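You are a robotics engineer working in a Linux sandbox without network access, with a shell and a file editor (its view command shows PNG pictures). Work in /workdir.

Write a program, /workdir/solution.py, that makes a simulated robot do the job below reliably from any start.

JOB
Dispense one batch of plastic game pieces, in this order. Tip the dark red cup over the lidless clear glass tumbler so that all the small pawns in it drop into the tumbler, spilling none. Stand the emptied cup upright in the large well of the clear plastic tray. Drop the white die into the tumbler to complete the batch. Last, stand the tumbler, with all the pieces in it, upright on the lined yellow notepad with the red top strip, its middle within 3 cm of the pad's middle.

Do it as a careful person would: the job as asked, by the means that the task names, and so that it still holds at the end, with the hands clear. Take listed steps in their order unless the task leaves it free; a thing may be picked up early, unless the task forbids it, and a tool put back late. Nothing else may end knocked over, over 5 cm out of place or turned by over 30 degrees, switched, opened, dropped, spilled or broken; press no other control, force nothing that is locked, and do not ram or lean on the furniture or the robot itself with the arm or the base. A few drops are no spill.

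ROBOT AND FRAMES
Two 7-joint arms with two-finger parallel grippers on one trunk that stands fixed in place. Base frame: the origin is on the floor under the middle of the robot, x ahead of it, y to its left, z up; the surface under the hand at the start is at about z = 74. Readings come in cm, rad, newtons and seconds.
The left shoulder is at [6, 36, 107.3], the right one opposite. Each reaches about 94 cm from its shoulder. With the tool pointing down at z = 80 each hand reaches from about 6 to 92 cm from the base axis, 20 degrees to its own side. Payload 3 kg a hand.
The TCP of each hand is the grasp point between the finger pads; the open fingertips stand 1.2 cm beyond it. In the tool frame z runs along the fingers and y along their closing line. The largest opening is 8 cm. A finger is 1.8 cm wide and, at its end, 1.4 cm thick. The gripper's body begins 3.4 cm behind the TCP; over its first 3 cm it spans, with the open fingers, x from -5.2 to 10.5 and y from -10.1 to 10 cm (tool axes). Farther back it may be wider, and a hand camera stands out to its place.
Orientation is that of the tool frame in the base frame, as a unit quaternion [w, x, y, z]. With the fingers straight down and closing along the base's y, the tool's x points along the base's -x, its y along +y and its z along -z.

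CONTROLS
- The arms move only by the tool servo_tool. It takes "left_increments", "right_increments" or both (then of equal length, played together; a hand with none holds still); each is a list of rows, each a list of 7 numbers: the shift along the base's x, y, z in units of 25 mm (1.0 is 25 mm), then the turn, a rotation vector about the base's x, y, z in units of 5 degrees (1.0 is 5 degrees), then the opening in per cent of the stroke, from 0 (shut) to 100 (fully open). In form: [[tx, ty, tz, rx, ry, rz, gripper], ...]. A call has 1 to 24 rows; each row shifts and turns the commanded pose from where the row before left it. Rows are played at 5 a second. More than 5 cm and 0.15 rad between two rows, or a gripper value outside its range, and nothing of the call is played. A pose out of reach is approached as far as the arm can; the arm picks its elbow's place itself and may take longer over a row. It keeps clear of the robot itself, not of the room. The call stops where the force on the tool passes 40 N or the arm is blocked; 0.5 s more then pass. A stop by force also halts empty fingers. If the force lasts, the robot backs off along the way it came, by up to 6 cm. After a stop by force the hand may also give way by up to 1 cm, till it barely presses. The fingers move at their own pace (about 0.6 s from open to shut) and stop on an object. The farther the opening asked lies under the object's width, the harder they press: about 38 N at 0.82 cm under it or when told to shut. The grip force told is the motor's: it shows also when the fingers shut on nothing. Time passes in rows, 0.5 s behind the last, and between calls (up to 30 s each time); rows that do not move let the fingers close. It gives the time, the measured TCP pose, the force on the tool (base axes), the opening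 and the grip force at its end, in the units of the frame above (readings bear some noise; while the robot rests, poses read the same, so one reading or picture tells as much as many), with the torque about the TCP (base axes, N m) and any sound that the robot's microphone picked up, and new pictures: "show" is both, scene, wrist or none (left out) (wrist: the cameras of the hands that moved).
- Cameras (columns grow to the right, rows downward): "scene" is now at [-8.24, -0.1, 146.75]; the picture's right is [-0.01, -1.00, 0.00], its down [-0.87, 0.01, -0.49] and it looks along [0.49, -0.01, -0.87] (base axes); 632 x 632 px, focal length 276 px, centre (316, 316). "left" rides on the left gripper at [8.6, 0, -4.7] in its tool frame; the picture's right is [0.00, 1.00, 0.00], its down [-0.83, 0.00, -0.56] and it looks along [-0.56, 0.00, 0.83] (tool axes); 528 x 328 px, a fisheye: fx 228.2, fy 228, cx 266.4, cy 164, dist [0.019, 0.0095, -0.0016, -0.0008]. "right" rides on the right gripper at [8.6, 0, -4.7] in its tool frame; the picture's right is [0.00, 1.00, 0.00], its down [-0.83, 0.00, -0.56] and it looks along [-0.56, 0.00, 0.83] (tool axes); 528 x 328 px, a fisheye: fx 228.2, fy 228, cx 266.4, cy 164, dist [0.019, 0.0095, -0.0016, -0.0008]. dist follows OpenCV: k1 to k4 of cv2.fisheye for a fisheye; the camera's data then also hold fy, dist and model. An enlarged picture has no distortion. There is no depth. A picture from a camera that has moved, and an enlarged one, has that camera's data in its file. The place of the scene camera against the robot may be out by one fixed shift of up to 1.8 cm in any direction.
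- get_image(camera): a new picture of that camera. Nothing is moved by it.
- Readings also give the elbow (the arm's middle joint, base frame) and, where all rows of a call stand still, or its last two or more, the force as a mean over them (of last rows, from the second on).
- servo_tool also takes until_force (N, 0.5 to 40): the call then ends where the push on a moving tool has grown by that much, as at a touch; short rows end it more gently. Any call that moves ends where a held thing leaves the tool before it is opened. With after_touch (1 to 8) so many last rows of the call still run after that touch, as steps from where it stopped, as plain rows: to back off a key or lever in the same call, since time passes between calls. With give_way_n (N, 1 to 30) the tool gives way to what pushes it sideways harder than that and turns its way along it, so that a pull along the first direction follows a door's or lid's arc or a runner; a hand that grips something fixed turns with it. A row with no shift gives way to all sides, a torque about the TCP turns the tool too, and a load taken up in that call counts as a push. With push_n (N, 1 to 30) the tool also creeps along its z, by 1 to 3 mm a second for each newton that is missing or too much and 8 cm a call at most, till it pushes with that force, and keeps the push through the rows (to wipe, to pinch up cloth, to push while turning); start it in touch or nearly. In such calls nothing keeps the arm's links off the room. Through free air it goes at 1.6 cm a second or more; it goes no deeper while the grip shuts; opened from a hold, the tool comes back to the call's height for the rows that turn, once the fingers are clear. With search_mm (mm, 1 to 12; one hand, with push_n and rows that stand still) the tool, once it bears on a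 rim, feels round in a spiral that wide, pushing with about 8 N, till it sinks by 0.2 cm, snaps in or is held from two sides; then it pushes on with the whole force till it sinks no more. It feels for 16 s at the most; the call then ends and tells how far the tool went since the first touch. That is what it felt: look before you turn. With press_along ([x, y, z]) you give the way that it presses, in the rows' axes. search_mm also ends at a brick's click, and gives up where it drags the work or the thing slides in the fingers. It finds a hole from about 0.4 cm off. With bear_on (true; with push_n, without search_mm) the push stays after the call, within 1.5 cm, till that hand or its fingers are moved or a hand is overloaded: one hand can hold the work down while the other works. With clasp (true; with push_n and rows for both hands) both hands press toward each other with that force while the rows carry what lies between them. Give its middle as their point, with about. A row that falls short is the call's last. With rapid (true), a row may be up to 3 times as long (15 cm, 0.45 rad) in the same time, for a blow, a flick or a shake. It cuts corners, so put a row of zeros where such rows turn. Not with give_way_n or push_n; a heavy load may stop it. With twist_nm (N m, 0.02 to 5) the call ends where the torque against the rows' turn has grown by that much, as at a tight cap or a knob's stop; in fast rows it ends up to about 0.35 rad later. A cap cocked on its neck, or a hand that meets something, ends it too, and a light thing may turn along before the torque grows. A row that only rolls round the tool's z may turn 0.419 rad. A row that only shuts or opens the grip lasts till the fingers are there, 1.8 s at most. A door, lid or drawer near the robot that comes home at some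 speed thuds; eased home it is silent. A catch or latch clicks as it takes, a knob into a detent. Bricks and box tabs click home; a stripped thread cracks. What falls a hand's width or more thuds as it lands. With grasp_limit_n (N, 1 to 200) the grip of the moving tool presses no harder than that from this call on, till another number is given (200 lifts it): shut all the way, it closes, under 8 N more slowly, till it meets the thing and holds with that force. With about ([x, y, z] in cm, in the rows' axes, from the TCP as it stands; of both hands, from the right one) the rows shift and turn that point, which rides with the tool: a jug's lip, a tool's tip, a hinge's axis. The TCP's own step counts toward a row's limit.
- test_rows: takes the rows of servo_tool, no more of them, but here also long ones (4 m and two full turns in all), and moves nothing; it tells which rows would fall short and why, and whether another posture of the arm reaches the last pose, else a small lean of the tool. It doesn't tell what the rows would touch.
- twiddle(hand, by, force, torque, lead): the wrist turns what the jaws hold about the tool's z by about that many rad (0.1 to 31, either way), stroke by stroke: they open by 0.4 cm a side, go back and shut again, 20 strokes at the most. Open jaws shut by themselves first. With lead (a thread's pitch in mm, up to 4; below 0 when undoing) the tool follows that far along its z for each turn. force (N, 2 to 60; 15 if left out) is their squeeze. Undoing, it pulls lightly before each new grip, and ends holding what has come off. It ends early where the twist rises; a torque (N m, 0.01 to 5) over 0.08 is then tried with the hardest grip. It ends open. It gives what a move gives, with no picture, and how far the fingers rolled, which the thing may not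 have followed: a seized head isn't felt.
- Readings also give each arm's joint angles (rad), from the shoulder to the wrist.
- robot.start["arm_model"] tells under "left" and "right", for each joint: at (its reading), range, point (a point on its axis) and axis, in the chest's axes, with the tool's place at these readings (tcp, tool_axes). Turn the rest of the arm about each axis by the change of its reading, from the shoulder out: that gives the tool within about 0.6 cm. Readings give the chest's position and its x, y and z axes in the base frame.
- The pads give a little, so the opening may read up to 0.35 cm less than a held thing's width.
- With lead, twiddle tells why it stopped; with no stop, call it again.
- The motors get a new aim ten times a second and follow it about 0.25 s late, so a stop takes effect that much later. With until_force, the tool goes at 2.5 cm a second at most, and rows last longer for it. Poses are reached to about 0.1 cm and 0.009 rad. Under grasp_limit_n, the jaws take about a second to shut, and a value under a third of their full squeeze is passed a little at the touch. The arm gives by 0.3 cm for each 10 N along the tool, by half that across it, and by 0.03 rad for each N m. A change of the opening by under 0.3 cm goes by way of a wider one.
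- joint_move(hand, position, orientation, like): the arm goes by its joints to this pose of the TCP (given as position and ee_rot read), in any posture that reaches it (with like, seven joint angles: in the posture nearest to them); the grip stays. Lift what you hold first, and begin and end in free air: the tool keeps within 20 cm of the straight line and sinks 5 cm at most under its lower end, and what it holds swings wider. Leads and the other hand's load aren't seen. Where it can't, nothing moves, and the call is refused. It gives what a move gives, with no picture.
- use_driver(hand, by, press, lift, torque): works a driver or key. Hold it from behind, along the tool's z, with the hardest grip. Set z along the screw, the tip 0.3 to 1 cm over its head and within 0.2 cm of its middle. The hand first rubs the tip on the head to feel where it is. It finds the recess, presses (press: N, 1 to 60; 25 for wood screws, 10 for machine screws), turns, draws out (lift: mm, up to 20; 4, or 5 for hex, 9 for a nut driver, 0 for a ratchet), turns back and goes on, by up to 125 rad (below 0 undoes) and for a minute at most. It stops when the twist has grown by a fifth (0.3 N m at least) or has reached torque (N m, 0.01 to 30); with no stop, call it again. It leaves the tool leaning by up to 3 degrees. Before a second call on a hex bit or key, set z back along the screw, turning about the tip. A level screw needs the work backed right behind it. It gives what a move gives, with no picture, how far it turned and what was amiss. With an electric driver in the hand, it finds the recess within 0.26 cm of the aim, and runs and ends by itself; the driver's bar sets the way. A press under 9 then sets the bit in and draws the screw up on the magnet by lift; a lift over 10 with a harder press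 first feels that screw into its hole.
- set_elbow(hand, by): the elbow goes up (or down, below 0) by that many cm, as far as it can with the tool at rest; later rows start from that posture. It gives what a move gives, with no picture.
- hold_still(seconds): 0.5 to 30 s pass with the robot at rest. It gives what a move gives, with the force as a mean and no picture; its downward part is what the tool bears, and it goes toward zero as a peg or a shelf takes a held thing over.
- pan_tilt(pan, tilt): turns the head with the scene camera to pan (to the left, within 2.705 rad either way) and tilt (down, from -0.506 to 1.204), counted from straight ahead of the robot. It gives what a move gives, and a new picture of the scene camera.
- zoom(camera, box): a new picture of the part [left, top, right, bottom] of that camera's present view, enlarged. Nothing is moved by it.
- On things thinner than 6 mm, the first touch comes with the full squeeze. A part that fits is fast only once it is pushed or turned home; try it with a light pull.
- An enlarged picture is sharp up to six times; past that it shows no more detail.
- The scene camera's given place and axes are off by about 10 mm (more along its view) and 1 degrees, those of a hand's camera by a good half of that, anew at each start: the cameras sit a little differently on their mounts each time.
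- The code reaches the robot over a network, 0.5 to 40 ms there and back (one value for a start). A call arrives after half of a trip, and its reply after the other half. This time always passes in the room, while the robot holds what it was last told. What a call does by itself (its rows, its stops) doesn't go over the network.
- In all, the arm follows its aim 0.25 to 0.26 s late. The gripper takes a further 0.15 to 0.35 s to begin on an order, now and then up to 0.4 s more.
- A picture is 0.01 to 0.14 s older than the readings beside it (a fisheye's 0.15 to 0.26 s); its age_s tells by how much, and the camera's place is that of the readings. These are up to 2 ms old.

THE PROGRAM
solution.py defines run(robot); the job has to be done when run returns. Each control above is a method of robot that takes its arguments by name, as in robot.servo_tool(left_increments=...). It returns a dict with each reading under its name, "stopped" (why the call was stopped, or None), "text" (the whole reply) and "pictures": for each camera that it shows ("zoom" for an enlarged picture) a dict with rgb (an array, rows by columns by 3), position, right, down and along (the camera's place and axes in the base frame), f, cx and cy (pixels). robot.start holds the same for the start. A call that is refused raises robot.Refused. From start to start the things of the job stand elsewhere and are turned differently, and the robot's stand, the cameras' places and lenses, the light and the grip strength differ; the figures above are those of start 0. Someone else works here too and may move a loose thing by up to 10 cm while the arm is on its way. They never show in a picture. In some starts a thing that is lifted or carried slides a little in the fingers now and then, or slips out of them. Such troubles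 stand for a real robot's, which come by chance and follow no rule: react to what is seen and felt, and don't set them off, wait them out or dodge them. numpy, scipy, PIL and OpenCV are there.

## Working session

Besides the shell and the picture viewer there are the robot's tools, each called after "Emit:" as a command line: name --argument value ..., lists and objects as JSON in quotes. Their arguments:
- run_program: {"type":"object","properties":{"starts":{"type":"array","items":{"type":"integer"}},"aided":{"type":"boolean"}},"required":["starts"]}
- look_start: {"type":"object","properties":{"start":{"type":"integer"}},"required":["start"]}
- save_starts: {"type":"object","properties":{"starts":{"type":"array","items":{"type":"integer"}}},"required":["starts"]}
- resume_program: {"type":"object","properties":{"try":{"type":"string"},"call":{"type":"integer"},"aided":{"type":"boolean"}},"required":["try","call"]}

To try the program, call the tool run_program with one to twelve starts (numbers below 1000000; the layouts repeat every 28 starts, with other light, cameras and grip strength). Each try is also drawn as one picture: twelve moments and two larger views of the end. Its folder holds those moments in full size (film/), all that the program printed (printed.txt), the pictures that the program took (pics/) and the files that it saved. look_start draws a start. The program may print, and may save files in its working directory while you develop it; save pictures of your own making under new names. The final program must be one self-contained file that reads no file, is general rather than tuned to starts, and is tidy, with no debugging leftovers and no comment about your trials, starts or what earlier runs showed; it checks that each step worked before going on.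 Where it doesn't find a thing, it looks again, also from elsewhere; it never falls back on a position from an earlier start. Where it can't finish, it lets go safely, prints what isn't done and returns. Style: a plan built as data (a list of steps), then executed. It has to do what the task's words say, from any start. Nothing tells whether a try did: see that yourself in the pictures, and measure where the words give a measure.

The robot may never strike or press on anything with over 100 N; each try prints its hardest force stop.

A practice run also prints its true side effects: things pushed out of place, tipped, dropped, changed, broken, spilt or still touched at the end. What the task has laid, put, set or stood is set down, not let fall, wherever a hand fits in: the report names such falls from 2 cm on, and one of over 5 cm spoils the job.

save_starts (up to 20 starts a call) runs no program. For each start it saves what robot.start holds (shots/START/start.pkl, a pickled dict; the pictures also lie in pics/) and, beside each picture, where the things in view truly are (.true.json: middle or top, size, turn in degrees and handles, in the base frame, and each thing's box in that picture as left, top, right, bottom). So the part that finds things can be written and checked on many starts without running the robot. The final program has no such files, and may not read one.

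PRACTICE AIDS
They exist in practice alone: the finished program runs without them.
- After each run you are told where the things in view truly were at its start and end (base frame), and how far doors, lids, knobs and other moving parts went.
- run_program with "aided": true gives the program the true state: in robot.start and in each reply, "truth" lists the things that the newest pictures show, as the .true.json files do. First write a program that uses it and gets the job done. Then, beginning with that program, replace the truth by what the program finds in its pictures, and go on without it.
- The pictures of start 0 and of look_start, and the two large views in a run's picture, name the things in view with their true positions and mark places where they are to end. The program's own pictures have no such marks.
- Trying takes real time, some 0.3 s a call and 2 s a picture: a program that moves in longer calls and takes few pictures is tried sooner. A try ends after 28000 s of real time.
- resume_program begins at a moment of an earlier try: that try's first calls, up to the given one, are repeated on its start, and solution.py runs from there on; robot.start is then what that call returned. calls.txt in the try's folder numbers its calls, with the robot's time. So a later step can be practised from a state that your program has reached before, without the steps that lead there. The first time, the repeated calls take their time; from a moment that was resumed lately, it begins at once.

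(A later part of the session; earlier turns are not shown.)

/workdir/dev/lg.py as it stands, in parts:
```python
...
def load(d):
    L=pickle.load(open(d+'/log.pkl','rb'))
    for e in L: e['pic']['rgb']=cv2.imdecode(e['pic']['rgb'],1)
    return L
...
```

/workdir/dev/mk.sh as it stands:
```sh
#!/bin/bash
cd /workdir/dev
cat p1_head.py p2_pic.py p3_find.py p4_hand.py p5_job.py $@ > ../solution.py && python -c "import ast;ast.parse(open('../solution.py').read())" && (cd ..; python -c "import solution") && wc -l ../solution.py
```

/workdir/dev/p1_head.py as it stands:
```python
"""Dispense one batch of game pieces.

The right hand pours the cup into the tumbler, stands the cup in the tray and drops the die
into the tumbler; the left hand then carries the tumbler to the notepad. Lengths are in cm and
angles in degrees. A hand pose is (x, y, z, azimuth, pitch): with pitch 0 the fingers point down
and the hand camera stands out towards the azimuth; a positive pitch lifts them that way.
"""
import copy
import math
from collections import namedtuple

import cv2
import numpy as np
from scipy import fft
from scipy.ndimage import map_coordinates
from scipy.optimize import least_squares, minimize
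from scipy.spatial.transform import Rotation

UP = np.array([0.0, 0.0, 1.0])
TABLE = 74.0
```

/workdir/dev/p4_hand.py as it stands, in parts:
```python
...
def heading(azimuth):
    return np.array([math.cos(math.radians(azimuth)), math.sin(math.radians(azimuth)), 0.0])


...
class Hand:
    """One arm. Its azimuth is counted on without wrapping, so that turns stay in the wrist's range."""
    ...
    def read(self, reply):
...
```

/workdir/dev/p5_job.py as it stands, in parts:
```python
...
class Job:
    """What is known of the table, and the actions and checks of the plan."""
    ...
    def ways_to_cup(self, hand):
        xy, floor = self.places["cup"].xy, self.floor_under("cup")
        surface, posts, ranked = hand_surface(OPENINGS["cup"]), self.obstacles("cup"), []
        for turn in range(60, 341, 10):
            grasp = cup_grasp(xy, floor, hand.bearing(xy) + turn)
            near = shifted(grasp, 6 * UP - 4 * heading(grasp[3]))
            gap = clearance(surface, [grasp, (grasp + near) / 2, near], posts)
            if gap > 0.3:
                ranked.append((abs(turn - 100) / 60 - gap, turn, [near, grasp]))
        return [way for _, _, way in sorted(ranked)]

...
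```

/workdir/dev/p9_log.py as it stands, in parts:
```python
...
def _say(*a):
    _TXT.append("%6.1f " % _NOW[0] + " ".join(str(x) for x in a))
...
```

```bash
cd /workdir/dev; cat > p8_fault.py <<'EOF'


# ---- dev fault injection
import random as _rnd
_F = {"move": @MOVE@, "slip": @SLIP@}
_done = set(); _step = [None]; _since = {}
_co = carry_out
def carry_out(step, job):
    if _step[0] is None: _rnd.seed(str(job.robot.start["left_position"]))
    _step[0] = step.act.__name__
    _say("STEP", _step[0])
    return _co(step, job)
def _corrupt(job, name):
    key = (_step[0], name)
    if key in _F["move"] and key not in _done:
        _done.add(key)
        a, d = _rnd.uniform(0, 360), _rnd.uniform(4, 10)
        f = job.places[name]
        job.places[name] = f._replace(xy=f.xy + d * heading(a)[:2])
        _say("PRINT FAULT move", key, "%.1f %.0f" % (d, a))
_loc = Job.locate
def _locate(self, name, hand):
    r = _loc(self, name, hand)
    if not (_step[0] == "drop_die" and name == "tumbler"): _corrupt(self, name)
    return self.places[name]
Job.locate = _locate
_wit = Job.ways_into_tumbler
def _wit2(self, hand):
    _corrupt(self, "tumbler"); return _wit(self, hand)
Job.ways_into_tumbler = _wit2
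_mv = Hand.move
def _move(self, *way, **k):
    if self.load:
        key = (_step[0], self.load.name)
        _since[key] = _since.get(key, 0) + 1
        if _F["slip"].get(key) == _since[key]:
            _say("PRINT FAULT slip", key, self.place)
            z = [0.0] * 6
            self.robot.servo_tool(**{f"{self.side}_increments": [z + [min(100, (self.width + 1.5) / 8 * 100)]] * 4 + [z + [0.0]] * int(self.load.name == "die") * 4})
    return _mv(self, *way, **k)
Hand.move = _move
EOF
cat > mkf.sh <<'EOF'
#!/bin/bash
# mkf.sh MOVE SLIP
cd /workdir/dev
python - "$1" "$2" <<'PY'
import sys
open('/tmp/p8.py','w').write(open('p8_fault.py').read().replace('@MOVE@',sys.argv[1]).replace('@SLIP@',sys.argv[2]))
PY
./mk.sh /tmp/p8.py p9_log.py
EOF
chmod +x mkf.sh
sed -i 's/near = shifted(grasp, 6 \* UP - 4 \* heading(grasp\[3\]))/near = shifted(grasp, 7.5 * UP - 4 * heading(grasp[3]))/' p5_job.py
./mkf.sh "[('pour','cup'),('pour','tumbler'),('stand_cup','tray'),('drop_die','die'),('drop_die','tumbler'),('stand_tumbler','tumbler'),('stand_tumbler','notepad')]" "{}"
```

```text
1221 ../solution.py
```

Emit:
run_program --starts '[8,9,10,12,13]' --aided true

```text
start 8: the program ran to its end; ended at 344 s after 256 calls; force stops 0; side effects: none; picture: runs/014_start8/film.png
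truly, at the start (base frame, cm): dice cup middle [37.0, -12.0, 77.8], turned -90.0 degrees; tumbler middle [32.5, 3.7, 78.6], turned 71.0 degrees; green pawn middle [35.9, -11.7, 74.9], turned -18.0 degrees; yellow pawn middle [37.1, -11.0, 74.9], turned -95.0 degrees; red pawn middle [38.1, -11.8, 74.9], turned 1.0 degrees; large tray well top [69.0, 1.9, 74.3], turned -85.0 degrees; die middle [30.2, -6.4, 74.6], turned -73.0 degrees; notepad middle [41.7, 22.9, 74.4], turned -67.0 degrees; game box lid middle [64.9, -23.4, 77.7], turned to -0.0 degrees (shut 0.0, open 150.0); game box middle [65.5, -23.5, 75.8], turned -97.0 degrees; jar lid middle [81.0, 23.0, 84.4], turned -90.0 degrees
truly, at the end (base frame, cm): dice cup middle [69.0, 2.0, 78.2], turned 127.0 degrees; tumbler middle [42.0, 23.2, 79.4], turned 72.0 degrees; green pawn middle [39.7, 22.3, 76.5], turned -164.0 degrees; yellow pawn middle [42.3, 21.2, 76.5], turned 98.0 degrees; red pawn middle [42.9, 24.3, 76.5], turned 21.0 degrees; large tray well top [69.0, 1.9, 74.3], turned -85.0 degrees; die middle [41.8, 23.8, 76.6], turned 79.0 degrees; notepad middle [41.7, 22.9, 74.4], turned -67.0 degrees; sponge middle [57.0, 50.0, 75.6]; game box lid middle [64.9, -23.4, 77.7], turned to -0.0 degrees (shut 0.0, open 150.0); jar lid middle [81.0, 23.0, 84.4], turned -90.0 degrees
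truly, parts that move: game box lid turns from 0 (shut) to 150 (open) degrees: -0 at the start, -0 to -0 on the way, -0 at the end; dial turns from 0 (shut) to 355 (open) degrees: 0 at the start, 0 to 0 on the way, 0 at the end
Setback while trying to stand the cup in the tray's large well: the tray was not seen where it had been.
The batch is dispensed.

start 9: the program ran to its end; ended at 349 s after 263 calls; force stops 0; side effects: none; picture: runs/014_start9/film.png
truly, at the start (base frame, cm): dice cup middle [42.0, -12.0, 77.8], turned -90.0 degrees; tumbler middle [33.4, 14.2, 78.6], turned 13.0 degrees; green pawn middle [40.9, -11.7, 74.9], turned -18.0 degrees; yellow pawn middle [42.1, -11.0, 74.9], turned -95.0 degrees; red pawn middle [43.1, -11.8, 74.9], turned 1.0 degrees; large tray well top [74.0, 1.9, 74.3], turned -85.0 degrees; die middle [44.6, -25.8, 74.6], turned -99.0 degrees; notepad middle [44.1, 32.2, 74.4], turned 139.0 degrees; game box lid middle [69.9, -23.4, 77.7], turned to -0.0 degrees (shut 0.0, open 150.0); sponge middle [62.0, 50.0, 75.6]
truly, at the end (base frame, cm): dice cup middle [73.4, 2.0, 78.2], turned 131.0 degrees; tumbler middle [44.3, 32.5, 79.4], turned 16.0 degrees; green pawn middle [45.1, 31.1, 76.5], turned 108.0 degrees; yellow pawn middle [43.0, 30.5, 76.5], turned 43.0 degrees; red pawn middle [43.0, 33.8, 76.5], turned 115.0 degrees; large tray well top [74.0, 1.9, 74.3], turned -85.0 degrees; die middle [44.1, 32.7, 76.6], turned -73.0 degrees; notepad middle [44.1, 32.2, 74.4], turned 139.0 degrees; sponge middle [62.0, 50.0, 75.6]
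truly, parts that move: game box lid turns from 0 (shut) to 150 (open) degrees: -0 at the start, -0 to -0 on the way, -0 at the end; dial turns from 0 (shut) to 355 (open) degrees: 0 at the start, 0 to 0 on the way, 0 at the end
Setback while trying to stand the cup in the tray's large well: the tray was not seen where it had been.
The batch is dispensed.

start 10: the program ran to its end; ended at 360 s after 267 calls; force stops 0; side effects: none; picture: runs/014_start10/film.png
truly, at the start (base frame, cm): dice cup middle [42.0, -7.0, 77.8], turned -90.0 degrees; tumbler middle [32.3, 4.3, 78.6], turned 81.0 degrees; green pawn middle [40.9, -6.7, 74.9], turned -18.0 degrees; yellow pawn middle [42.1, -6.0, 74.9], turned -95.0 degrees; red pawn middle [43.1, -6.8, 74.9], turned 1.0 degrees; large tray well top [74.0, 6.9, 74.3], turned -85.0 degrees; die middle [50.0, -1.3, 74.6], turned -98.0 degrees; notepad middle [35.3, 26.5, 74.4], turned 45.0 degrees; game box lid middle [69.9, -18.4, 77.7], turned to -0.0 degrees (shut 0.0, open 150.0)
truly, at the end (base frame, cm): dice cup middle [74.1, 6.9, 78.2], turned 127.0 degrees; tumbler middle [36.0, 26.0, 79.4], turned 78.0 degrees; green pawn middle [34.6, 27.5, 76.5], turned 175.0 degrees; yellow pawn middle [35.5, 24.7, 76.5], turned 78.0 degrees; red pawn middle [38.0, 25.7, 76.5], turned -178.0 degrees; large tray well top [74.0, 6.9, 74.3], turned -85.0 degrees; die middle [37.0, 27.7, 76.6], turned -40.0 degrees; notepad middle [35.3, 26.5, 74.4], turned 45.0 degrees; sponge middle [62.0, 55.0, 75.6]
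truly, parts that move: game box lid turns from 0 (shut) to 150 (open) degrees: -0 at the start, -0 to -0 on the way, -0 at the end; dial turns from 0 (shut) to 355 (open) degrees: 0 at the start, 0 to 0 on the way, 0 at the end
Setback while trying to stand the cup in the tray's large well: the tray was not seen where it had been.
The batch is dispensed.

start 12: the program ran to its end; ended at 393 s after 300 calls; force stops 0; side effects: none; picture: runs/014_start12/film.png
truly, at the start (base frame, cm): dice cup middle [37.0, -12.0, 77.8], turned -90.0 degrees; tumbler middle [29.3, 2.3, 78.6], turned -72.0 degrees; green pawn middle [35.9, -11.7, 74.9], turned -18.0 degrees; yellow pawn middle [37.1, -11.0, 74.9], turned -95.0 degrees; red pawn middle [38.1, -11.8, 74.9], turned 1.0 degrees; large tray well top [69.0, 1.9, 74.3], turned -85.0 degrees; die middle [25.9, -11.0, 74.6], turned -141.0 degrees; notepad middle [43.0, 22.5, 74.4], turned 15.0 degrees
truly, at the end (base frame, cm): dice cup middle [69.2, 2.1, 78.2], turned 124.0 degrees; tumbler middle [43.1, 23.1, 79.4], turned -76.0 degrees; green pawn middle [43.8, 21.3, 76.5], turned 127.0 degrees; yellow pawn middle [44.8, 23.8, 76.5], turned 22.0 degrees; red pawn middle [41.0, 21.8, 76.5], turned 31.0 degrees; large tray well top [69.0, 1.9, 74.3], turned -85.0 degrees; die middle [43.7, 23.1, 76.6], turned -131.0 degrees; notepad middle [43.0, 22.5, 74.4], turned 15.0 degrees; sponge middle [57.0, 50.0, 75.6]; game box lid middle [64.9, -23.4, 77.7], turned to -0.0 degrees (shut 0.0, open 150.0); jar lid middle [81.0, 23.0, 84.4], turned -90.0 degrees
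truly, parts that move: game box lid turns from 0 (shut) to 150 (open) degrees: -0 at the start, -0 to -0 on the way, -0 at the end; dial turns from 0 (shut) to 355 (open) degrees: 0 at the start, 0 to 0 on the way, 0 at the end
Setback while trying to stand the cup in the tray's large well: the tray was not seen where it had been.
Setback while trying to stand the tumbler on the notepad: the notepad was not seen where it had been.
The batch is dispensed.

start 13: the program ran to its end; ended at 354 s after 259 calls; force stops 0; side effects: none; picture: runs/014_start13/film.png
truly, at the start (base frame, cm): dice cup middle [47.0, -7.0, 77.8], turned -90.0 degrees; tumbler middle [44.1, 11.3, 78.6], turned 111.0 degrees; green pawn middle [45.9, -6.7, 74.9], turned -18.0 degrees; yellow pawn middle [47.1, -6.0, 74.9], turned -95.0 degrees; large tray well top [79.0, 6.9, 74.3], turned -85.0 degrees; die middle [53.4, -34.7, 74.6], turned -61.0 degrees; notepad middle [57.8, 33.4, 74.4], turned 134.0 degrees; game box lid middle [74.9, -18.4, 77.7], turned to -0.0 degrees (shut 0.0, open 150.0); game box middle [75.5, -18.5, 75.8], turned -97.0 degrees; jar lid middle [91.0, 28.0, 84.4], turned -90.0 degrees; sponge middle [67.0, 55.0, 75.6]
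truly, at the end (base frame, cm): dice cup middle [79.1, 7.2, 78.2], turned 130.0 degrees; tumbler middle [58.0, 33.7, 79.4], turned 112.0 degrees; green pawn middle [60.4, 32.9, 76.5], turned -9.0 degrees; yellow pawn middle [57.6, 31.8, 76.5], turned 46.0 degrees; red pawn middle [59.0, 35.2, 76.5], turned -177.0 degrees; large tray well top [79.0, 6.9, 74.3], turned -85.0 degrees; die middle [59.3, 33.9, 76.6], turned -1.0 degrees; notepad middle [57.8, 33.4, 74.4], turned 134.0 degrees; sponge middle [67.0, 55.0, 75.6]
truly, parts that move: game box lid turns from 0 (shut) to 150 (open) degrees: -0 at the start, -0 to -0 on the way, -0 at the end; dial turns from 0 (shut) to 355 (open) degrees: 0 at the start, 0 to 0 on the way, 0 at the end
Setback while trying to stand the cup in the tray's large well: the tray was not seen where it had been.
The batch is dispensed.
```

```bash
cd /workdir/dev; python sm.py 014 | sed 's/PRINT //g' | cut -c1-900; for s in 12 9; do echo == $s; grep -E "FAULT|find|PRINT|STOP|search" ../runs/014_start$s/out.txt | sed -n 5,200p | awk '/stand_cup/,0' | cut -c1-120; done | head -90
```

```text
014_start10 rim 1.7 2.1 down 78.96 79.96 82.07 face 0.93 miss die/r tum/r nr 0 search 2 70.0 FAULT move ('pour', 'tumbler') 5.4 46 71.2 FAULT move ('pour', 'cup') 9.5 225 131.9 FAULT move ('stand_cup', 'tray') 7.7 187 167.8 Setback while trying to stand the cup in the tray's large well: the tray was not seen where it had been. 243.6 FAULT move ('drop_die', 'die') 7.8 120 285.2 FAULT move ('drop_die', 'tumbler') 7.3 42 308.8 FAULT move ('stand_tumbler', 'notepad') 7.6 132 309.9 FAULT move ('stand_tumbler', 'tumbler') 7.2 193
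014_start12 rim 1.3 2.3 down 79.15 80.51 81.26 82.06 face 0.85 miss die/r die/s nr 2 search 3 69.9 FAULT move ('pour', 'tumbler') 4.9 179 71.1 FAULT move ('pour', 'cup') 4.0 190 133.8 FAULT move ('stand_cup', 'tray') 6.4 123 170.5 Setback while trying to stand the cup in the tray's large well: the tray was not seen where it had been. 241.5 FAULT move ('drop_die', 'die') 7.1 89 282.2 FAULT move ('drop_die', 'tumbler') 5.8 150 304.8 FAULT move ('stand_tumbler', 'notepad') 4.5 145 305.9 FAULT move ('stand_tumbler', 'tumbler') 6.3 33 350.0 Setback while trying to stand the tumbler on the notepad: the notepad was not seen where it had been.
014_start13 rim 1.3 1.5 down 80.03 80.34 81.86 face 0.82 miss tum/r nr 0 search 2 70.6 FAULT move ('pour', 'tumbler') 10.0 12 71.9 FAULT move ('pour', 'cup') 6.0 40 133.3 FAULT move ('stand_cup', 'tray') 6.1 85 169.2 Setback while trying to stand the cup in the tray's large well: the tray was not seen where it had been. 245.0 FAULT move ('drop_die', 'die') 4.5 87 276.5 FAULT move ('drop_die', 'tumbler') 7.1 196 303.7 FAULT move ('stand_tumbler', 'notepad') 9.2 26 304.9 FAULT move ('stand_tumbler', 'tumbler') 4.8 150
014_start8 rim 1.5 1.7 down 79.94 80.4 82.02 face 0.88 miss nr 0 search 2 70.0 FAULT move ('pour', 'tumbler') 8.3 80 71.2 FAULT move ('pour', 'cup') 8.6 1 132.2 FAULT move ('stand_cup', 'tray') 6.7 307 168.1 Setback while trying to stand the cup in the tray's large well: the tray was not seen where it had been. 240.8 FAULT move ('drop_die', 'die') 4.9 173 273.9 FAULT move ('drop_die', 'tumbler') 7.3 287 296.9 FAULT move ('stand_tumbler', 'notepad') 9.0 164 298.0 FAULT move ('stand_tumbler', 'tumbler') 7.0 88
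014_start9 rim 1.5 1.7 down 79.91 80.34 81.9 face 0.87 miss tum/r die/r tum/r nr 0 search 2 69.0 FAULT move ('pour', 'tumbler') 9.3 151 70.1 FAULT move ('pour', 'cup') 8.8 134 130.5 FAULT move ('stand_cup', 'tray') 9.0 131 166.1 Setback while trying to stand the cup in the tray's large well: the tray was not seen where it had been. 241.2 FAULT move ('drop_die', 'die') 6.7 88 275.4 FAULT move ('drop_die', 'tumbler') 8.9 2 302.1 FAULT move ('stand_tumbler', 'notepad') 4.7 29 303.3 FAULT move ('stand_tumbler', 'tumbler') 4.8 119
== 12
 133.8 PRINT FAULT move ('stand_cup', 'tray') 6.4 123
 141.1 find tray right 1 fish [68.47 10.36] 3 [0.09 0.23 0.19] err 8.48
 141.1 find tray scene 1 zoom [69.04  1.87] 4 [0.08 0.16 0.19] err 0.05
 141.1 find tray left 1 zoom [72.77 -2.49] 2 [0.07 0.14 0.27] err 5.78
 158.9    STOP stopped in row 11 (right hand): the force on the tool changed by as much as was asked; the commanded ([37
 170.5 find tray scene 5 zoom [69.05  2.08] 5 [0.62 0.5  0.55] err 0.19
 170.5 search tray -> True
 170.5 PRINT Setback while trying to stand the cup in the tray's large well: the tray was not seen where it had been.
 173.5 find tray right 1 zoom [69.2  2.4] 5 [0.52 0.45 0.38] err 0.54
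 174.6 find cup right 1 zoom [ 36.84 -11.66] 0 [0.54 0.83] err 0.24
 184.1 find tumbler right 1 zoom [29.26  2.42] 0 [0.48 0.39 0.37] err 0.13
 185.2 find cup right 1 fish [ 36.84 -11.83] 0 [0.52 0.93] err 0.08
 190.4 find cup right 1 fish [ 36.82 -11.79] 0 [0.56 1.  ] err 0.11
 213.8 find tray right 1 fish [71.17 -2.35] -5 [0.19 0.01 0.32] err 4.77
 213.8 find tray scene 1 zoom [68.96  2.21] 6 [0.37 0.14 0.24] err 0.31
 218.8    STOP stopped in row 9 (right hand): the force on the tool changed by as much as was asked; the commanded  ([68
 223.6 find cup right 1 fish [69.17  2.11] 0 [0.57 1.  ] err 0.03
 230.7 find tray right 1 zoom [69.22  2.47] 5 [0.38 0.43 0.38] err 0.61
 230.7 find die scene 5 zoom [ 25.87 -10.86] 40 [0.95] err 0.14
 230.7 search die -> True
 240.3 find tumbler right 1 zoom [29.24  2.81] 0 [0.47 0.42 0.28] err 0.52
 241.5 find die right 1 zoom [ 25.88 -10.66] 40 [0.95] err 0.34
 241.5 PRINT FAULT move ('drop_die', 'die') 7.1 89
 250.4 find tumbler right 1 fish [29.37  2.29] 0 [0.4  0.26 0.26] err 0.07
 251.6 find die right 1 zoom [21.54 -0.26] 20 [0.58] err 11.59
 251.6 find die scene 1 zoom [26.56  1.08] 75 [0.62] err 12.10
 251.6 find die left 1 zoom [ 25.78 -10.79] 40 [0.84] err 0.24
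 268.9 find tumbler right 1 fish [29.43  2.42] 0 [0.04 0.2  0.09] err 0.18
 268.9 find tumbler scene 1 zoom [29.34  2.41] 0 [0.52 0.46 0.33] err 0.12
 270.3 find die right 1 zoom [ 25.91 -10.97] 40 [0.86] err 0.03
 282.2 PRINT FAULT move ('drop_die', 'tumbler') 5.8 150
 286.3 find tumbler right 1 fish [29.29  2.33] 0 [0.57 0.33 0.24] err 0.03
 289.0 find tumbler right 1 fish [29.3   2.33] 0 [0.38 0.3  0.13] err 0.03
 304.8 find notepad left 1 zoom [42.93 22.72] 105 [0.65 0.98 0.66] err 0.24
 304.8 PRINT FAULT move ('stand_tumbler', 'notepad') 4.5 145
 305.9 find tumbler left 1 zoom [29.17  2.38] 0 [0.5  0.45 0.27] err 0.16
 305.9 PRINT FAULT move ('stand_tumbler', 'tumbler') 6.3 33
 313.1 find tumbler left 1 fish [29.29  2.36] 0 [0.45 0.21 0.13] err 0.06
 316.2 find tumbler left 1 fish [29.34  2.35] 0 [0.52 0.03 0.12] err 0.06
 320.8 find tumbler left 1 fish [29.35  2.36] 0 [0.17 0.26 0.13] err 0.07
 333.6 find notepad left 1 fish [42.96 22.72] 105 [0.43 0.62 0.62] err 0.22
 333.6 find notepad scene 1 zoom [42.97 22.59] 106 [0.44 0.72 0.13] err 0.09
 333.6 find notepad right 1 zoom [43.07 22.93] 105 [0.59 0.99 0.28] err 0.43
 340.9    STOP stopped in row 6 (left hand): the force on the tool changed by as much as was asked; the commanded p ([31
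 350.0 find notepad scene 5 zoom [43.11 22.61] 105 [0.73 0.98 0.77] err 0.16
 350.0 search notepad -> True
 350.0 PRINT Setback while trying to stand the tumbler on the notepad: the notepad was not seen where it had been.
 352.1 find notepad left 1 zoom [42.94 22.76] 105 [0.65 0.98 0.67] err 0.26
 353.2 find tumbler left 1 zoom [29.32  2.8 ] 0 [0.49 0.5  0.31] err 0.21
 360.0 find tumbler left 1 fish [29.51  2.74] 0 [0.52 0.08 0.14] err 0.04
 364.6 find tumbler left 1 fish [29.49  2.7 ] 0 [0.17 0.2  0.14] err 0.01
 377.2 find notepad left 1 fish [43.   22.67] 104 [0.54 0.68 0.72] err 0.17
 380.5    STOP stopped in row 6 (left hand): the force on the tool changed by as much as was asked; the commanded p ([45
 386.8 find tumbler left 1 fish [43.15 23.19] 0 [0.45 0.4  0.05] err 0.10
 392.5 find notepad left 1 zoom [42.94 22.79] 105 [0.57 0.86 0.66] err 0.29
 392.5 PRINT The batch is dispensed.
== 9
 130.5 PRINT FAULT move ('stand_cup', 'tray') 9.0 131
 137.5 find tray right 1 fish [78.79  5.51] -7 [0.1  0.07 0.27] err 6.00
 137.5 find tray scene 1 zoom [70.31 17.46] -0 [0.16 0.08 0.25] err 15.99
 137.5 find tray left 1 zoom [76.46  1.6 ] 8 [0.17 0.07 0.29] err 2.48
 154.6    STOP stopped in row 7 (right hand): the force on the tool changed by as much as was asked; the commanded  ([42
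 166.1 find tray scene 5 zoom [74.15  2.01] 5 [0.65 0.51 0.57] err 0.18
 166.1 search tray -> True
 166.1 PRINT Setback while trying to stand the cup in the tray's large well: the tray was not seen where it had been.
 170.0 find tray right 1 zoom [73.4   2.08] 5 [0.47 0.37 0.37] err 0.63
 171.2 find cup right 1 zoom [ 42.14 -11.97] 0 [0.55 0.86] err 0.08
 180.8 find tumbler right 1 zoom [33.39 14.27] 0 [0.42 0.43 0.29] err 0.07
 181.9 find cup right 1 fish [ 42.16 -11.97] 0 [0.53 0.93] err 0.10
 187.1 find cup right 1 fish [ 42.14 -11.93] 0 [0.5  0.88] err 0.05
 211.2 find tray right 1 fish [75.31 -2.43] -7 [0.22 0.09 0.16] err 4.52
 211.2 find tray scene 1 zoom [74.1   1.91] 5 [0.3  0.15 0.28] err 0.10
 216.3    STOP stopped in row 9 (right hand): the force on the tool changed by as much as was asked; the commanded  ([72
 221.2 find cup right 1 fish [73.32  1.96] 0 [0.58 1.  ] err 0.09
 228.2 find tray right 1 zoom [73.42  2.18] 6 [0.34 0.34 0.37] err 0.65
 228.2 find die scene 5 zoom [ 44.58 -25.78] 80 [0.93] err 0.03
 228.2 search die -> True
 240.0 find tumbler right 1 zoom [33.52 14.2 ] 0 [0.4  0.42 0.33] err 0.12
 241.2 find die right 1 zoom [ 44.65 -25.87] 80 [0.94] err 0.08
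 241.2 PRINT FAULT move ('drop_die', 'die') 6.7 88
 250.8 find tumbler right 1 fish [42.67  4.55] 0 [0.   0.09 0.  ] err 13.38
 250.8 find tumbler scene 1 zoom [33.47 14.3 ] 0 [0.55 0.49 0.38] err 0.13
 252.1 find die right 1 zoom [ 48.89 -22.14] 80 [0.27] err 5.64
 252.1 find die scene 1 zoom [ 44.61 -25.79] 80 [0.95] err 0.02
 261.4 find tumbler right 1 fish [44.14  3.29] 0 [ 0.  0. -0.] err 15.30
 261.4 find tumbler scene 1 zoom [33.48 14.3 ] 0 [0.55 0.48 0.38] err 0.13
 262.8 find die right 1 zoom [ 44.69 -25.81] 80 [0.96] err 0.09
 275.4 PRINT FAULT move ('drop_die', 'tumbler') 8.9 2
 283.1 find tumbler right 1 fish [33.31 14.23] 0 [0.41 0.28 0.21] err 0.10
```

```bash
cd /workdir/dev; ./mkf.sh "[]" "{('pour','cup'):2,('drop_die','die'):2,('stand_tumbler','tumbler'):2}"
```

```text
1221 ../solution.py
```

Emit:
run_program --starts '[14,15,6,3]' --aided true

```text
start 14: the program ran to its end; ended at 341 s after 240 calls; force stops 1, the hardest at 40 N; side effects: none; picture: runs/015_start14/film.png
truly, at the start (base frame, cm): dice cup middle [42.0, -17.0, 77.8], turned -90.0 degrees; tumbler middle [33.3, 5.5, 78.6], turned -73.0 degrees; green pawn middle [40.9, -16.7, 74.9], turned -18.0 degrees; yellow pawn middle [42.1, -16.0, 74.9], turned -95.0 degrees; large tray well top [74.0, -3.1, 74.3], turned -85.0 degrees; die middle [30.4, -20.6, 74.6], turned -138.0 degrees; notepad middle [48.7, 22.5, 74.4], turned -120.0 degrees; game box lid middle [69.9, -28.4, 77.7], turned to -0.0 degrees (shut 0.0, open 150.0); game box middle [70.5, -28.5, 75.8], turned -97.0 degrees
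truly, at the end (base frame, cm): dice cup middle [74.2, -3.0, 78.2], turned 133.0 degrees; tumbler middle [49.1, 22.8, 79.4], turned -73.0 degrees; green pawn middle [47.1, 21.7, 76.9], turned 84.0 degrees; yellow pawn middle [49.0, 21.7, 76.5], turned -9.0 degrees; red pawn middle [46.8, 22.5, 76.5], turned -32.0 degrees; large tray well top [74.0, -3.1, 74.3], turned -85.0 degrees; die middle [50.0, 24.3, 76.6], turned 59.0 degrees; notepad middle [48.7, 22.5, 74.4], turned -120.0 degrees; sponge middle [62.0, 45.0, 75.6]; game box lid middle [69.9, -28.4, 77.7], turned to -0.0 degrees (shut 0.0, open 150.0)
truly, parts that move: game box lid turns from 0 (shut) to 150 (open) degrees: -0 at the start, -0 to -0 on the way, -0 at the end; dial turns from 0 (shut) to 355 (open) degrees: 0 at the start, 0 to 0 on the way, 0 at the end
Setback while trying to pour the pawns into the tumbler: the cup slipped out of the fingers.
Setback while trying to drop the die into the tumbler: the die slipped out of the fingers.
The batch is dispensed.

start 15: the program ran to its end; ended at 470 s after 338 calls; force stops 0; side effects: sponge tipped; sponge on the floor; score pad was pushed out of place; sponge was pushed out of place; picture: runs/015_start15/film.png
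truly, at the start (base frame, cm): dice cup middle [42.0, -12.0, 77.8], turned -90.0 degrees; tumbler middle [35.9, -1.0, 78.6], turned -168.0 degrees; green pawn middle [40.9, -11.7, 74.9], turned -18.0 degrees; yellow pawn middle [42.1, -11.0, 74.9], turned -95.0 degrees; red pawn middle [43.1, -11.8, 74.9], turned 1.0 degrees; large tray well top [74.0, 1.9, 74.3], turned -85.0 degrees; die middle [51.9, -42.4, 74.6], turned -153.0 degrees; notepad middle [42.1, 25.6, 74.4], turned -151.0 degrees; jar lid middle [86.0, 23.0, 84.4], turned -90.0 degrees; game box lid middle [69.9, -23.4, 77.7], turned to -0.0 degrees (shut 0.0, open 150.0)
truly, at the end (base frame, cm): dice cup middle [73.9, 2.2, 78.2], turned 124.0 degrees; tumbler middle [70.8, 62.1, 79.4], turned -174.0 degrees; green pawn middle [71.9, 60.3, 76.5], turned 135.0 degrees; yellow pawn middle [69.5, 60.3, 76.5], turned -136.0 degrees; red pawn middle [72.9, 63.2, 76.5], turned 24.0 degrees; large tray well top [74.0, 1.9, 74.3], turned -85.0 degrees; die middle [70.5, 62.5, 76.6], turned 169.0 degrees; notepad middle [70.8, 61.6, 74.4], turned -136.0 degrees
truly, parts that move: game box lid turns from 0 (shut) to 150 (open) degrees: -0 at the start, -0 to -0 on the way, -0 at the end; dial turns from 0 (shut) to 355 (open) degrees: 0 at the start, 0 to 0 on the way, 0 at the end
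Setback while trying to pour the pawns into the tumbler: the cup slipped out of the fingers.
Setback while trying to pour the pawns into the tumbler: the tumbler was not seen where it had been.
Setback while trying to drop the die into the tumbler: the die slipped out of the fingers.
Setback while trying to stand the tumbler on the notepad: the tumbler did not come to rest over the notepad.
The batch is dispensed.

start 6: the program ran to its end; ended at 467 s after 336 calls; force stops 0; side effects: score pad was pushed out of place; picture: runs/015_start6/film.png
truly, at the start (base frame, cm): dice cup middle [47.0, -12.0, 77.8], turned -90.0 degrees; tumbler middle [40.1, -1.2, 78.6], turned -170.0 degrees; yellow pawn middle [47.1, -11.0, 74.9], turned -95.0 degrees; red pawn middle [48.1, -11.8, 74.9], turned 1.0 degrees; large tray well top [79.0, 1.9, 74.3], turned -85.0 degrees; die middle [56.2, -29.0, 74.6], turned -108.0 degrees; notepad middle [37.1, 37.5, 74.4], turned -174.0 degrees
truly, at the end (base frame, cm): dice cup middle [79.1, 1.9, 78.2], turned 132.0 degrees; tumbler middle [36.3, 49.1, 79.4], turned -169.0 degrees; green pawn middle [36.1, 46.6, 76.5], turned -174.0 degrees; yellow pawn middle [34.4, 48.3, 76.5], turned -179.0 degrees; red pawn middle [35.2, 49.8, 76.5], turned -132.0 degrees; large tray well top [79.0, 1.9, 74.3], turned -85.0 degrees; die middle [36.8, 48.0, 76.6], turned -179.0 degrees; notepad middle [36.1, 48.7, 74.4], turned -174.0 degrees; sponge middle [67.0, 50.0, 75.6]
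truly, parts that move: game box lid turns from 0 (shut) to 150 (open) degrees: -0 at the start, -0 to -0 on the way, -0 at the end; dial turns from 0 (shut) to 355 (open) degrees: 0 at the start, 0 to 0 on the way, 0 at the end
Setback while trying to pour the pawns into the tumbler: the cup slipped out of the fingers.
Setback while trying to stand the cup in the tray's large well: the right hand finds no free way within its reach.
Setback while trying to drop the die into the tumbler: the die slipped out of the fingers.
Setback while trying to stand the tumbler on the notepad: the notepad was not seen where it had been.
The batch is dispensed.

start 3: the program ran to its end; ended at 648 s after 618 calls; force stops 0; side effects: score pad tipped; score pad on the floor; score pad was pushed out of place; picture: runs/015_start3/film.png
truly, at the start (base frame, cm): dice cup middle [47.0, -17.0, 77.8], turned -90.0 degrees; tumbler middle [43.9, -2.0, 78.6], turned 166.0 degrees; green pawn middle [45.9, -16.7, 74.9], turned -18.0 degrees; yellow pawn middle [47.1, -16.0, 74.9], turned -95.0 degrees; red pawn middle [48.1, -16.8, 74.9], turned 1.0 degrees; large tray well top [79.0, -3.1, 74.3], turned -85.0 degrees; die middle [43.8, -39.7, 74.6], turned -133.0 degrees; notepad middle [50.4, 35.2, 74.4], turned 24.0 degrees; jar lid middle [91.0, 18.0, 84.4], turned -90.0 degrees
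truly, at the end (base frame, cm): dice cup middle [81.7, -2.6, 78.2], turned -118.0 degrees; tumbler middle [44.0, -2.0, 78.6], turned 162.0 degrees; green pawn middle [42.3, -1.3, 75.7], turned -122.0 degrees; yellow pawn middle [41.9, -3.3, 75.7], turned -23.0 degrees; red pawn middle [43.9, -3.5, 75.7], turned 62.0 degrees; large tray well top [79.0, -3.1, 74.3], turned -85.0 degrees; die middle [44.5, -1.1, 75.8], turned 5.0 degrees; notepad middle [57.7, 70.0, 0.4], turned 6.0 degrees; sponge middle [67.0, 45.0, 75.6]
truly, parts that move: game box lid turns from 0 (shut) to 150 (open) degrees: -0 at the start, -0 to -0 on the way, -0 at the end; dial turns from 0 (shut) to 355 (open) degrees: 0 at the start, 0 to 0 on the way, 0 at the end
Setback while trying to pour the pawns into the tumbler: the cup slipped out of the fingers.
Setback while trying to drop the die into the tumbler: the die slipped out of the fingers.
Setback while trying to stand the tumbler on the notepad: the notepad was not seen where it had been.
Setback while trying to stand the tumbler on the notepad: the notepad is nowhere to be seen.
Setback while trying to stand the tumbler on the notepad: the notepad is nowhere to be seen.
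Setback while trying to stand the tumbler on the notepad: the notepad is nowhere to be seen.
Setback while trying to stand the tumbler on the notepad: the notepad is nowhere to be seen.
Not done: stand the tumbler on the notepad.
```

```bash
cd /workdir/dev; for s in 14; do echo == $s; grep -vE "noreach" ../runs/015_start$s/out.txt | awk '/STEP pour/,0' | grep -E "FAULT|PRINT|STOP|search|held_cup|take|set_down|heard|STEP" | cut -c1-220; done; for s in 6; do echo == $s; awk '/STEP pour/,0' ../runs/015_start$s/out.txt | grep -E "FAULT|PRINT|STOP|search|held_cup|take|set_down|heard|STEP|find notepad" | cut -c1-200; done
```

```text
== 14
  55.1 STEP pour
  93.3 take cup 5.0 6.8 ->  [ 42.51 -17.59  79.9  127.65  65.  ] 6.07
  95.8 held_cup -> (array([ 0.83, -0.06,  1.7 ]), {'green', 'yellow', 'red'})
  95.8 PRINT FAULT slip ('pour', 'cup') [ 42.57 -17.67  81.88]
 103.1 PRINT Setback while trying to pour the pawns into the tumbler: the cup slipped out of the fingers.
 136.8 take cup 5.0 6.8 ->  [ 41.84 -16.85  79.9  129.01  65.  ] 6.09
 139.4 held_cup -> (array([ 0.69, -0.08,  1.5 ]), {'green', 'yellow', 'red'})
 150.6 held_cup -> (array([ 0.68, -0.02,  1.5 ]), set())
 155.7     heard: thud
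 159.0     heard: thud
 169.1 held_cup -> (array([0.74, 0.01, 1.5 ]), set())
 169.1 STEP stand_cup
 171.7 held_cup -> (array([0.74, 0.01, 1.5 ]), set())
 176.8 held_cup -> (array([ 0.77, -0.02,  1.5 ]), set())
 183.2    STOP stopped in row 8 (right hand): the force on the tool changed by as much as was asked; the commanded  ([73.51, -2.78, 80.33], 6.09, [0.0, 0.4, 0.0])
 183.2 set_down ->  [ 73.51  -2.78  80.33 350.8   65.09] 6.09
 195.0 STEP drop_die
 195.0 search die -> True
 229.1 take die 0.8 2.0 ->  [ 30.52 -20.67  75.5  220.     0.  ] 1.21
 231.0 PRINT FAULT slip ('drop_die', 'die') [ 30.5  -20.7   82.36]
 238.1 PRINT Setback while trying to drop the die into the tumbler: the die slipped out of the fingers.
 247.6 search die -> True
 274.9    STOP stopped in row 1 (right hand): the force on the tool passed its limit at 40 N (the readings are from ([30.41, -21.0, 75.23], 1.91, [0.0, -0.2, 0.0])
 276.9 take die 0.8 2.0 ->  [ 30.31 -21.01  75.5  220.     0.  ] 1.23
 292.1 STEP stand_tumbler
 319.6 take tumbler 0.15 1.5 ->  [ 35.38   8.63  80.8  147.96   0.  ] 0.5
 321.1 PRINT FAULT slip ('stand_tumbler', 'tumbler') [35.28  8.72 82.58]
 328.5    STOP stopped in row 2 (left hand): the force on the tool changed by as much as was asked; the commanded p ([50.74, 25.67, 83.97], 0.49, [-1.6, 1.0, 0.8])
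 328.5 set_down ->  [ 50.74  25.67  83.97 147.84  -0.06] 0.49
 341.0 PRINT The batch is dispensed.
== 6
  54.9 STEP pour
  92.7 take cup 5.0 6.8 ->  [ 47.39 -12.41  79.9  130.45  65.  ] 6.11
  95.2 held_cup -> (array([ 0.58, -0.02,  1.7 ]), {'yellow', 'green', 'red'})
  95.2 PRINT FAULT slip ('pour', 'cup') [ 47.36 -12.39  81.94]
 102.0 PRINT Setback while trying to pour the pawns into the tumbler: the cup slipped out of the fingers.
 135.5 take cup 5.0 6.8 ->  [ 47.28 -12.73  79.9  130.19  65.  ] 6.13
 138.1 held_cup -> (array([ 0.64, -0.01,  1.7 ]), {'yellow', 'green', 'red'})
 149.1 held_cup -> (array([ 0.66, -0.05,  3.1 ]), set())
 152.8 held_cup -> (array([ 0.58, -0.05,  3.3 ]), set())
 171.0 held_cup -> (array([ 0.74, -0.02,  4.3 ]), set())
 171.0 STEP stand_cup
 173.9 held_cup -> (array([ 0.73, -0.01,  4.3 ]), set())
 173.9 PRINT Setback while trying to stand the cup in the tray's large well: the right hand finds no free way within its reach.
 191.1    STOP stopped in row 20 (right hand): the force on the tool changed by as much as was asked; the commanded ([47.25, -12.73, 76.82], 5.55, [-1.8, 1.1, 2.0])
 191.1 set_down ->  [ 47.25 -12.73  76.82 130.1   64.85] 5.55
 227.0 take cup 5.0 6.8 ->  [ 47.42 -12.67  79.9  130.16  65.  ] 6.14
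 229.5 held_cup -> (array([ 0.62, -0.04,  1.5 ]), set())
 243.9 held_cup -> (array([ 0.71, -0.04,  2.1 ]), set())
 247.6 held_cup -> (array([ 0.68, -0.05,  2.1 ]), set())
 253.9    STOP stopped in row 8 (right hand): the force on the tool changed by as much as was asked; the commanded  ([78.45, 2.11, 79.88], 6.04, [-0.3, 0.6, 0.2])
 253.9 set_down ->  [ 78.45   2.11  79.88 352.43  64.96] 6.04
 265.9 STEP drop_die
 265.9 search die -> True
 299.2 take die 0.8 2.0 ->  [ 55.82 -28.85  75.74 160.   -20.  ] 1.22
 301.1 PRINT FAULT slip ('drop_die', 'die') [ 53.59 -28.14  82.19]
 308.5 PRINT Setback while trying to drop the die into the tumbler: the die slipped out of the fingers.
 317.5 search die -> True
 351.3 take die 0.8 2.0 ->  [ 54.18 -28.34  75.5  160.     0.  ] 1.22
 366.8 STEP stand_tumbler
 374.1 find notepad left 1 zoom [37.14 37.54] 275 [0.7  0.99 0.71] err 0.06
 393.4 take tumbler 0.15 1.5 ->  [ 41.88   2.04  80.8  151.33   0.  ] 0.52
 394.9 PRINT FAULT slip ('stand_tumbler', 'tumbler') [41.92  2.13 82.67]
 404.1 find notepad left 1 fish [36.15 48.74] 276 [0.49 0.8  0.74] err 0.06
 404.1 find notepad scene 1 zoom [36.14 48.63] 275 [0.34 0.88 0.53] err 0.08
 404.1 find notepad right 1 zoom [36.2  48.87] 276 [0.37 0.96 0.27] err 0.20
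 410.7    STOP stopped in row 4 (left hand): the force on the tool changed by as much as was asked; the commanded p ([41.92, 1.97, 83.63], 0.47, [2.8, 0.5, 3.2])
 410.7 set_down ->  [ 41.92   1.97  83.63 151.62   0.05] 0.47
 419.5 find notepad scene 5 zoom [36.14 48.71] 276 [0.66 0.98 0.83] err 0.04
 419.5 search notepad -> True
 419.5 PRINT Setback while trying to stand the tumbler on the notepad: the notepad was not seen where it had been.
 421.5 find notepad left 1 fish [26.89 34.91] 270 [0.21 0.   0.  ] err 16.59
 421.5 find notepad scene 1 zoom [36.14 48.7 ] 276 [0.65 0.98 0.83] err 0.04
 440.3 take tumbler 0.15 1.5 ->  [ 41.46   2.19  80.8  159.08   0.  ] 0.48
 450.7 find notepad left 1 fish [36.07 48.72] 276 [0.55 0.78 0.19] err 0.04
 454.2    STOP stopped in row 7 (left hand): the force on the tool changed by as much as was asked; the commanded p ([37.4, 52.22, 81.92], 0.45, [-0.3, 0.3, -1.3])
 454.2 set_down ->  [ 37.4   52.22  81.92 159.15  -0.13] 0.45
 466.7 find notepad left 1 fish [26.88 35.78] 270 [0.2 0.  0. ] err 15.87
 466.7 find notepad scene 1 zoom [36.14 48.59] 276 [0.51 0.83 0.9 ] err 0.11
 466.7 PRINT The batch is dispensed.
```

```bash
cd /workdir/dev; for s in 15; do echo == $s; awk '/STEP pour/,0' ../runs/015_start$s/out.txt | grep -E "FAULT|PRINT|STOP|search|held_cup|take|set_down|heard|STEP|find notepad" | cut -c1-160; done; ls ../runs/015_start6/pics | grep left | grep png | tr '\n' ' '
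```

```text
== 15
  54.3 STEP pour
  90.9 take cup 5.0 6.8 ->  [ 42.48 -12.36  79.9  133.78  65.  ] 6.12
  93.4 held_cup -> (array([ 0.6 , -0.09,  1.7 ]), {'yellow', 'green', 'red'})
  93.4 PRINT FAULT slip ('pour', 'cup') [ 42.38 -12.4   81.9 ]
 100.4 PRINT Setback while trying to pour the pawns into the tumbler: the cup slipped out of the fingers.
 133.3 take cup 5.0 6.8 ->  [ 41.62 -11.19  79.9  135.7   65.  ] 6.1
 135.8 held_cup -> (array([ 0.65, -0.06,  1.5 ]), {'yellow', 'green', 'red'})
 146.6 held_cup -> (array([ 0.82, -0.04,  1.5 ]), set())
 161.6    STOP stopped in row 8 (right hand): the force on the tool changed by as much as was asked; the commanded  ([41.73, -11.1, 80.12], 6.06, [0.9, 0.1, -0.
 161.6 set_down ->  [ 41.73 -11.1   80.12 135.72  65.35] 6.06
 173.1 search tumbler -> True
 173.1 PRINT Setback while trying to pour the pawns into the tumbler: the tumbler was not seen where it had been.
 200.4 take cup 5.0 6.8 ->  [ 41.61 -11.05  79.9  135.86  65.  ] 6.04
 202.9 held_cup -> (array([ 0.65, -0.06,  1.7 ]), {'yellow', 'green', 'red'})
 214.1 held_cup -> (array([ 0.79, -0.06,  1.3 ]), set())
 232.2 held_cup -> (array([ 0.9 , -0.02,  1.5 ]), set())
 232.2 STEP stand_cup
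 234.6 held_cup -> (array([ 0.91, -0.02,  1.5 ]), set())
 239.7 held_cup -> (array([ 0.89, -0.04,  1.5 ]), set())
 245.7    STOP stopped in row 7 (right hand): the force on the tool changed by as much as was asked; the commanded  ([73.12, 2.29, 80.37], 6.03, [0.8, -0.7, 0.9
 245.7 set_down ->  [ 73.12   2.29  80.37 354.18  65.31] 6.03
 257.6 STEP drop_die
 257.6 search die -> True
 291.2 take die 0.8 2.0 ->  [ 51.91 -42.37  75.5  205.     0.  ] 1.21
 293.1 PRINT FAULT slip ('drop_die', 'die') [ 51.93 -42.42  82.5 ]
 299.7 PRINT Setback while trying to drop the die into the tumbler: the die slipped out of the fingers.
 307.9 search die -> True
 338.5 take die 0.8 2.0 ->  [ 52.08 -42.35  75.5  205.     0.  ] 1.19
 357.2 STEP stand_tumbler
 364.8 find notepad left 1 zoom [42.11 25.64] 299 [0.74 0.98 0.64] err 0.04
 384.2 take tumbler 0.15 1.5 ->  [ 34.7    9.2   80.8  147.33   0.  ] 0.59
 385.7 PRINT FAULT slip ('stand_tumbler', 'tumbler') [34.74  9.14 82.84]
 392.2 find notepad left 1 fish [47.17 33.4 ] 315 [0.65 0.97 0.62] err 0.12
 395.3 find notepad left 1 fish [52.68 40.91] 316 [0.61 0.96 0.65] err 0.14
 398.5 find notepad left 1 fish [58.67 47.97] 313 [0.6  0.95 0.61] err 0.18
 401.7 find notepad left 1 fish [64.62 55.01] 314 [0.62 0.95 0.6 ] err 0.11
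 404.8     heard: thud
 404.8 find notepad left 1 fish [70.81 61.73] 314 [0.57 0.95 0.61] err 0.13
 404.8 PRINT Setback while trying to stand the tumbler on the notepad: the tumbler did not come to rest over the notepad.
 413.9    STOP stopped in row 3 (left hand): the force on the tool changed by as much as was asked; the commanded p ([34.77, 9.22, 83.7], 0.43, [-0.6, 0.2, -2.5
 413.9 set_down ->  [ 34.77   9.22  83.7  147.23   0.06] 0.43
 423.6 find notepad left 1 fish [82.16 49.89] 305 [0.03 0.02 0.  ] err 16.31
 423.6 find notepad scene 1 zoom [70.86 61.68] 314 [0.69 0.98 0.86] err 0.10
 442.3 take tumbler 0.15 1.5 ->  [ 33.07  10.08  80.8  177.54   0.  ] 0.55
 454.4 find notepad left 1 fish [70.79 61.66] 314 [0.53 0.61 0.09] err 0.06
 457.2    STOP stopped in row 4 (left hand): the force on the tool changed by as much as was asked; the commanded p ([70.95, 65.4, 82.6], 0.49, [-0.4, -0.9, -3.
 457.2 set_down ->  [ 70.95  65.4   82.6  177.36  -0.13] 0.49
 470.1 find notepad left 1 fish [82.   49.72] 307 [0.03 0.02 0.  ] err 16.32
 470.1 find notepad scene 1 zoom [70.83 61.64] 314 [0.61 0.88 0.86] err 0.05
 470.1 PRINT The batch is dispensed.
000_left.png 015_left.png 019_left.png 023_left.png 138_left.png 288_left.png 291_left.png 299_left.png 302_left.png 313_left.png 331_left.png 335_left.png 342_left.png 345_left.png 354_left.png 361_left.png 363_left.png 368_left.png 
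```

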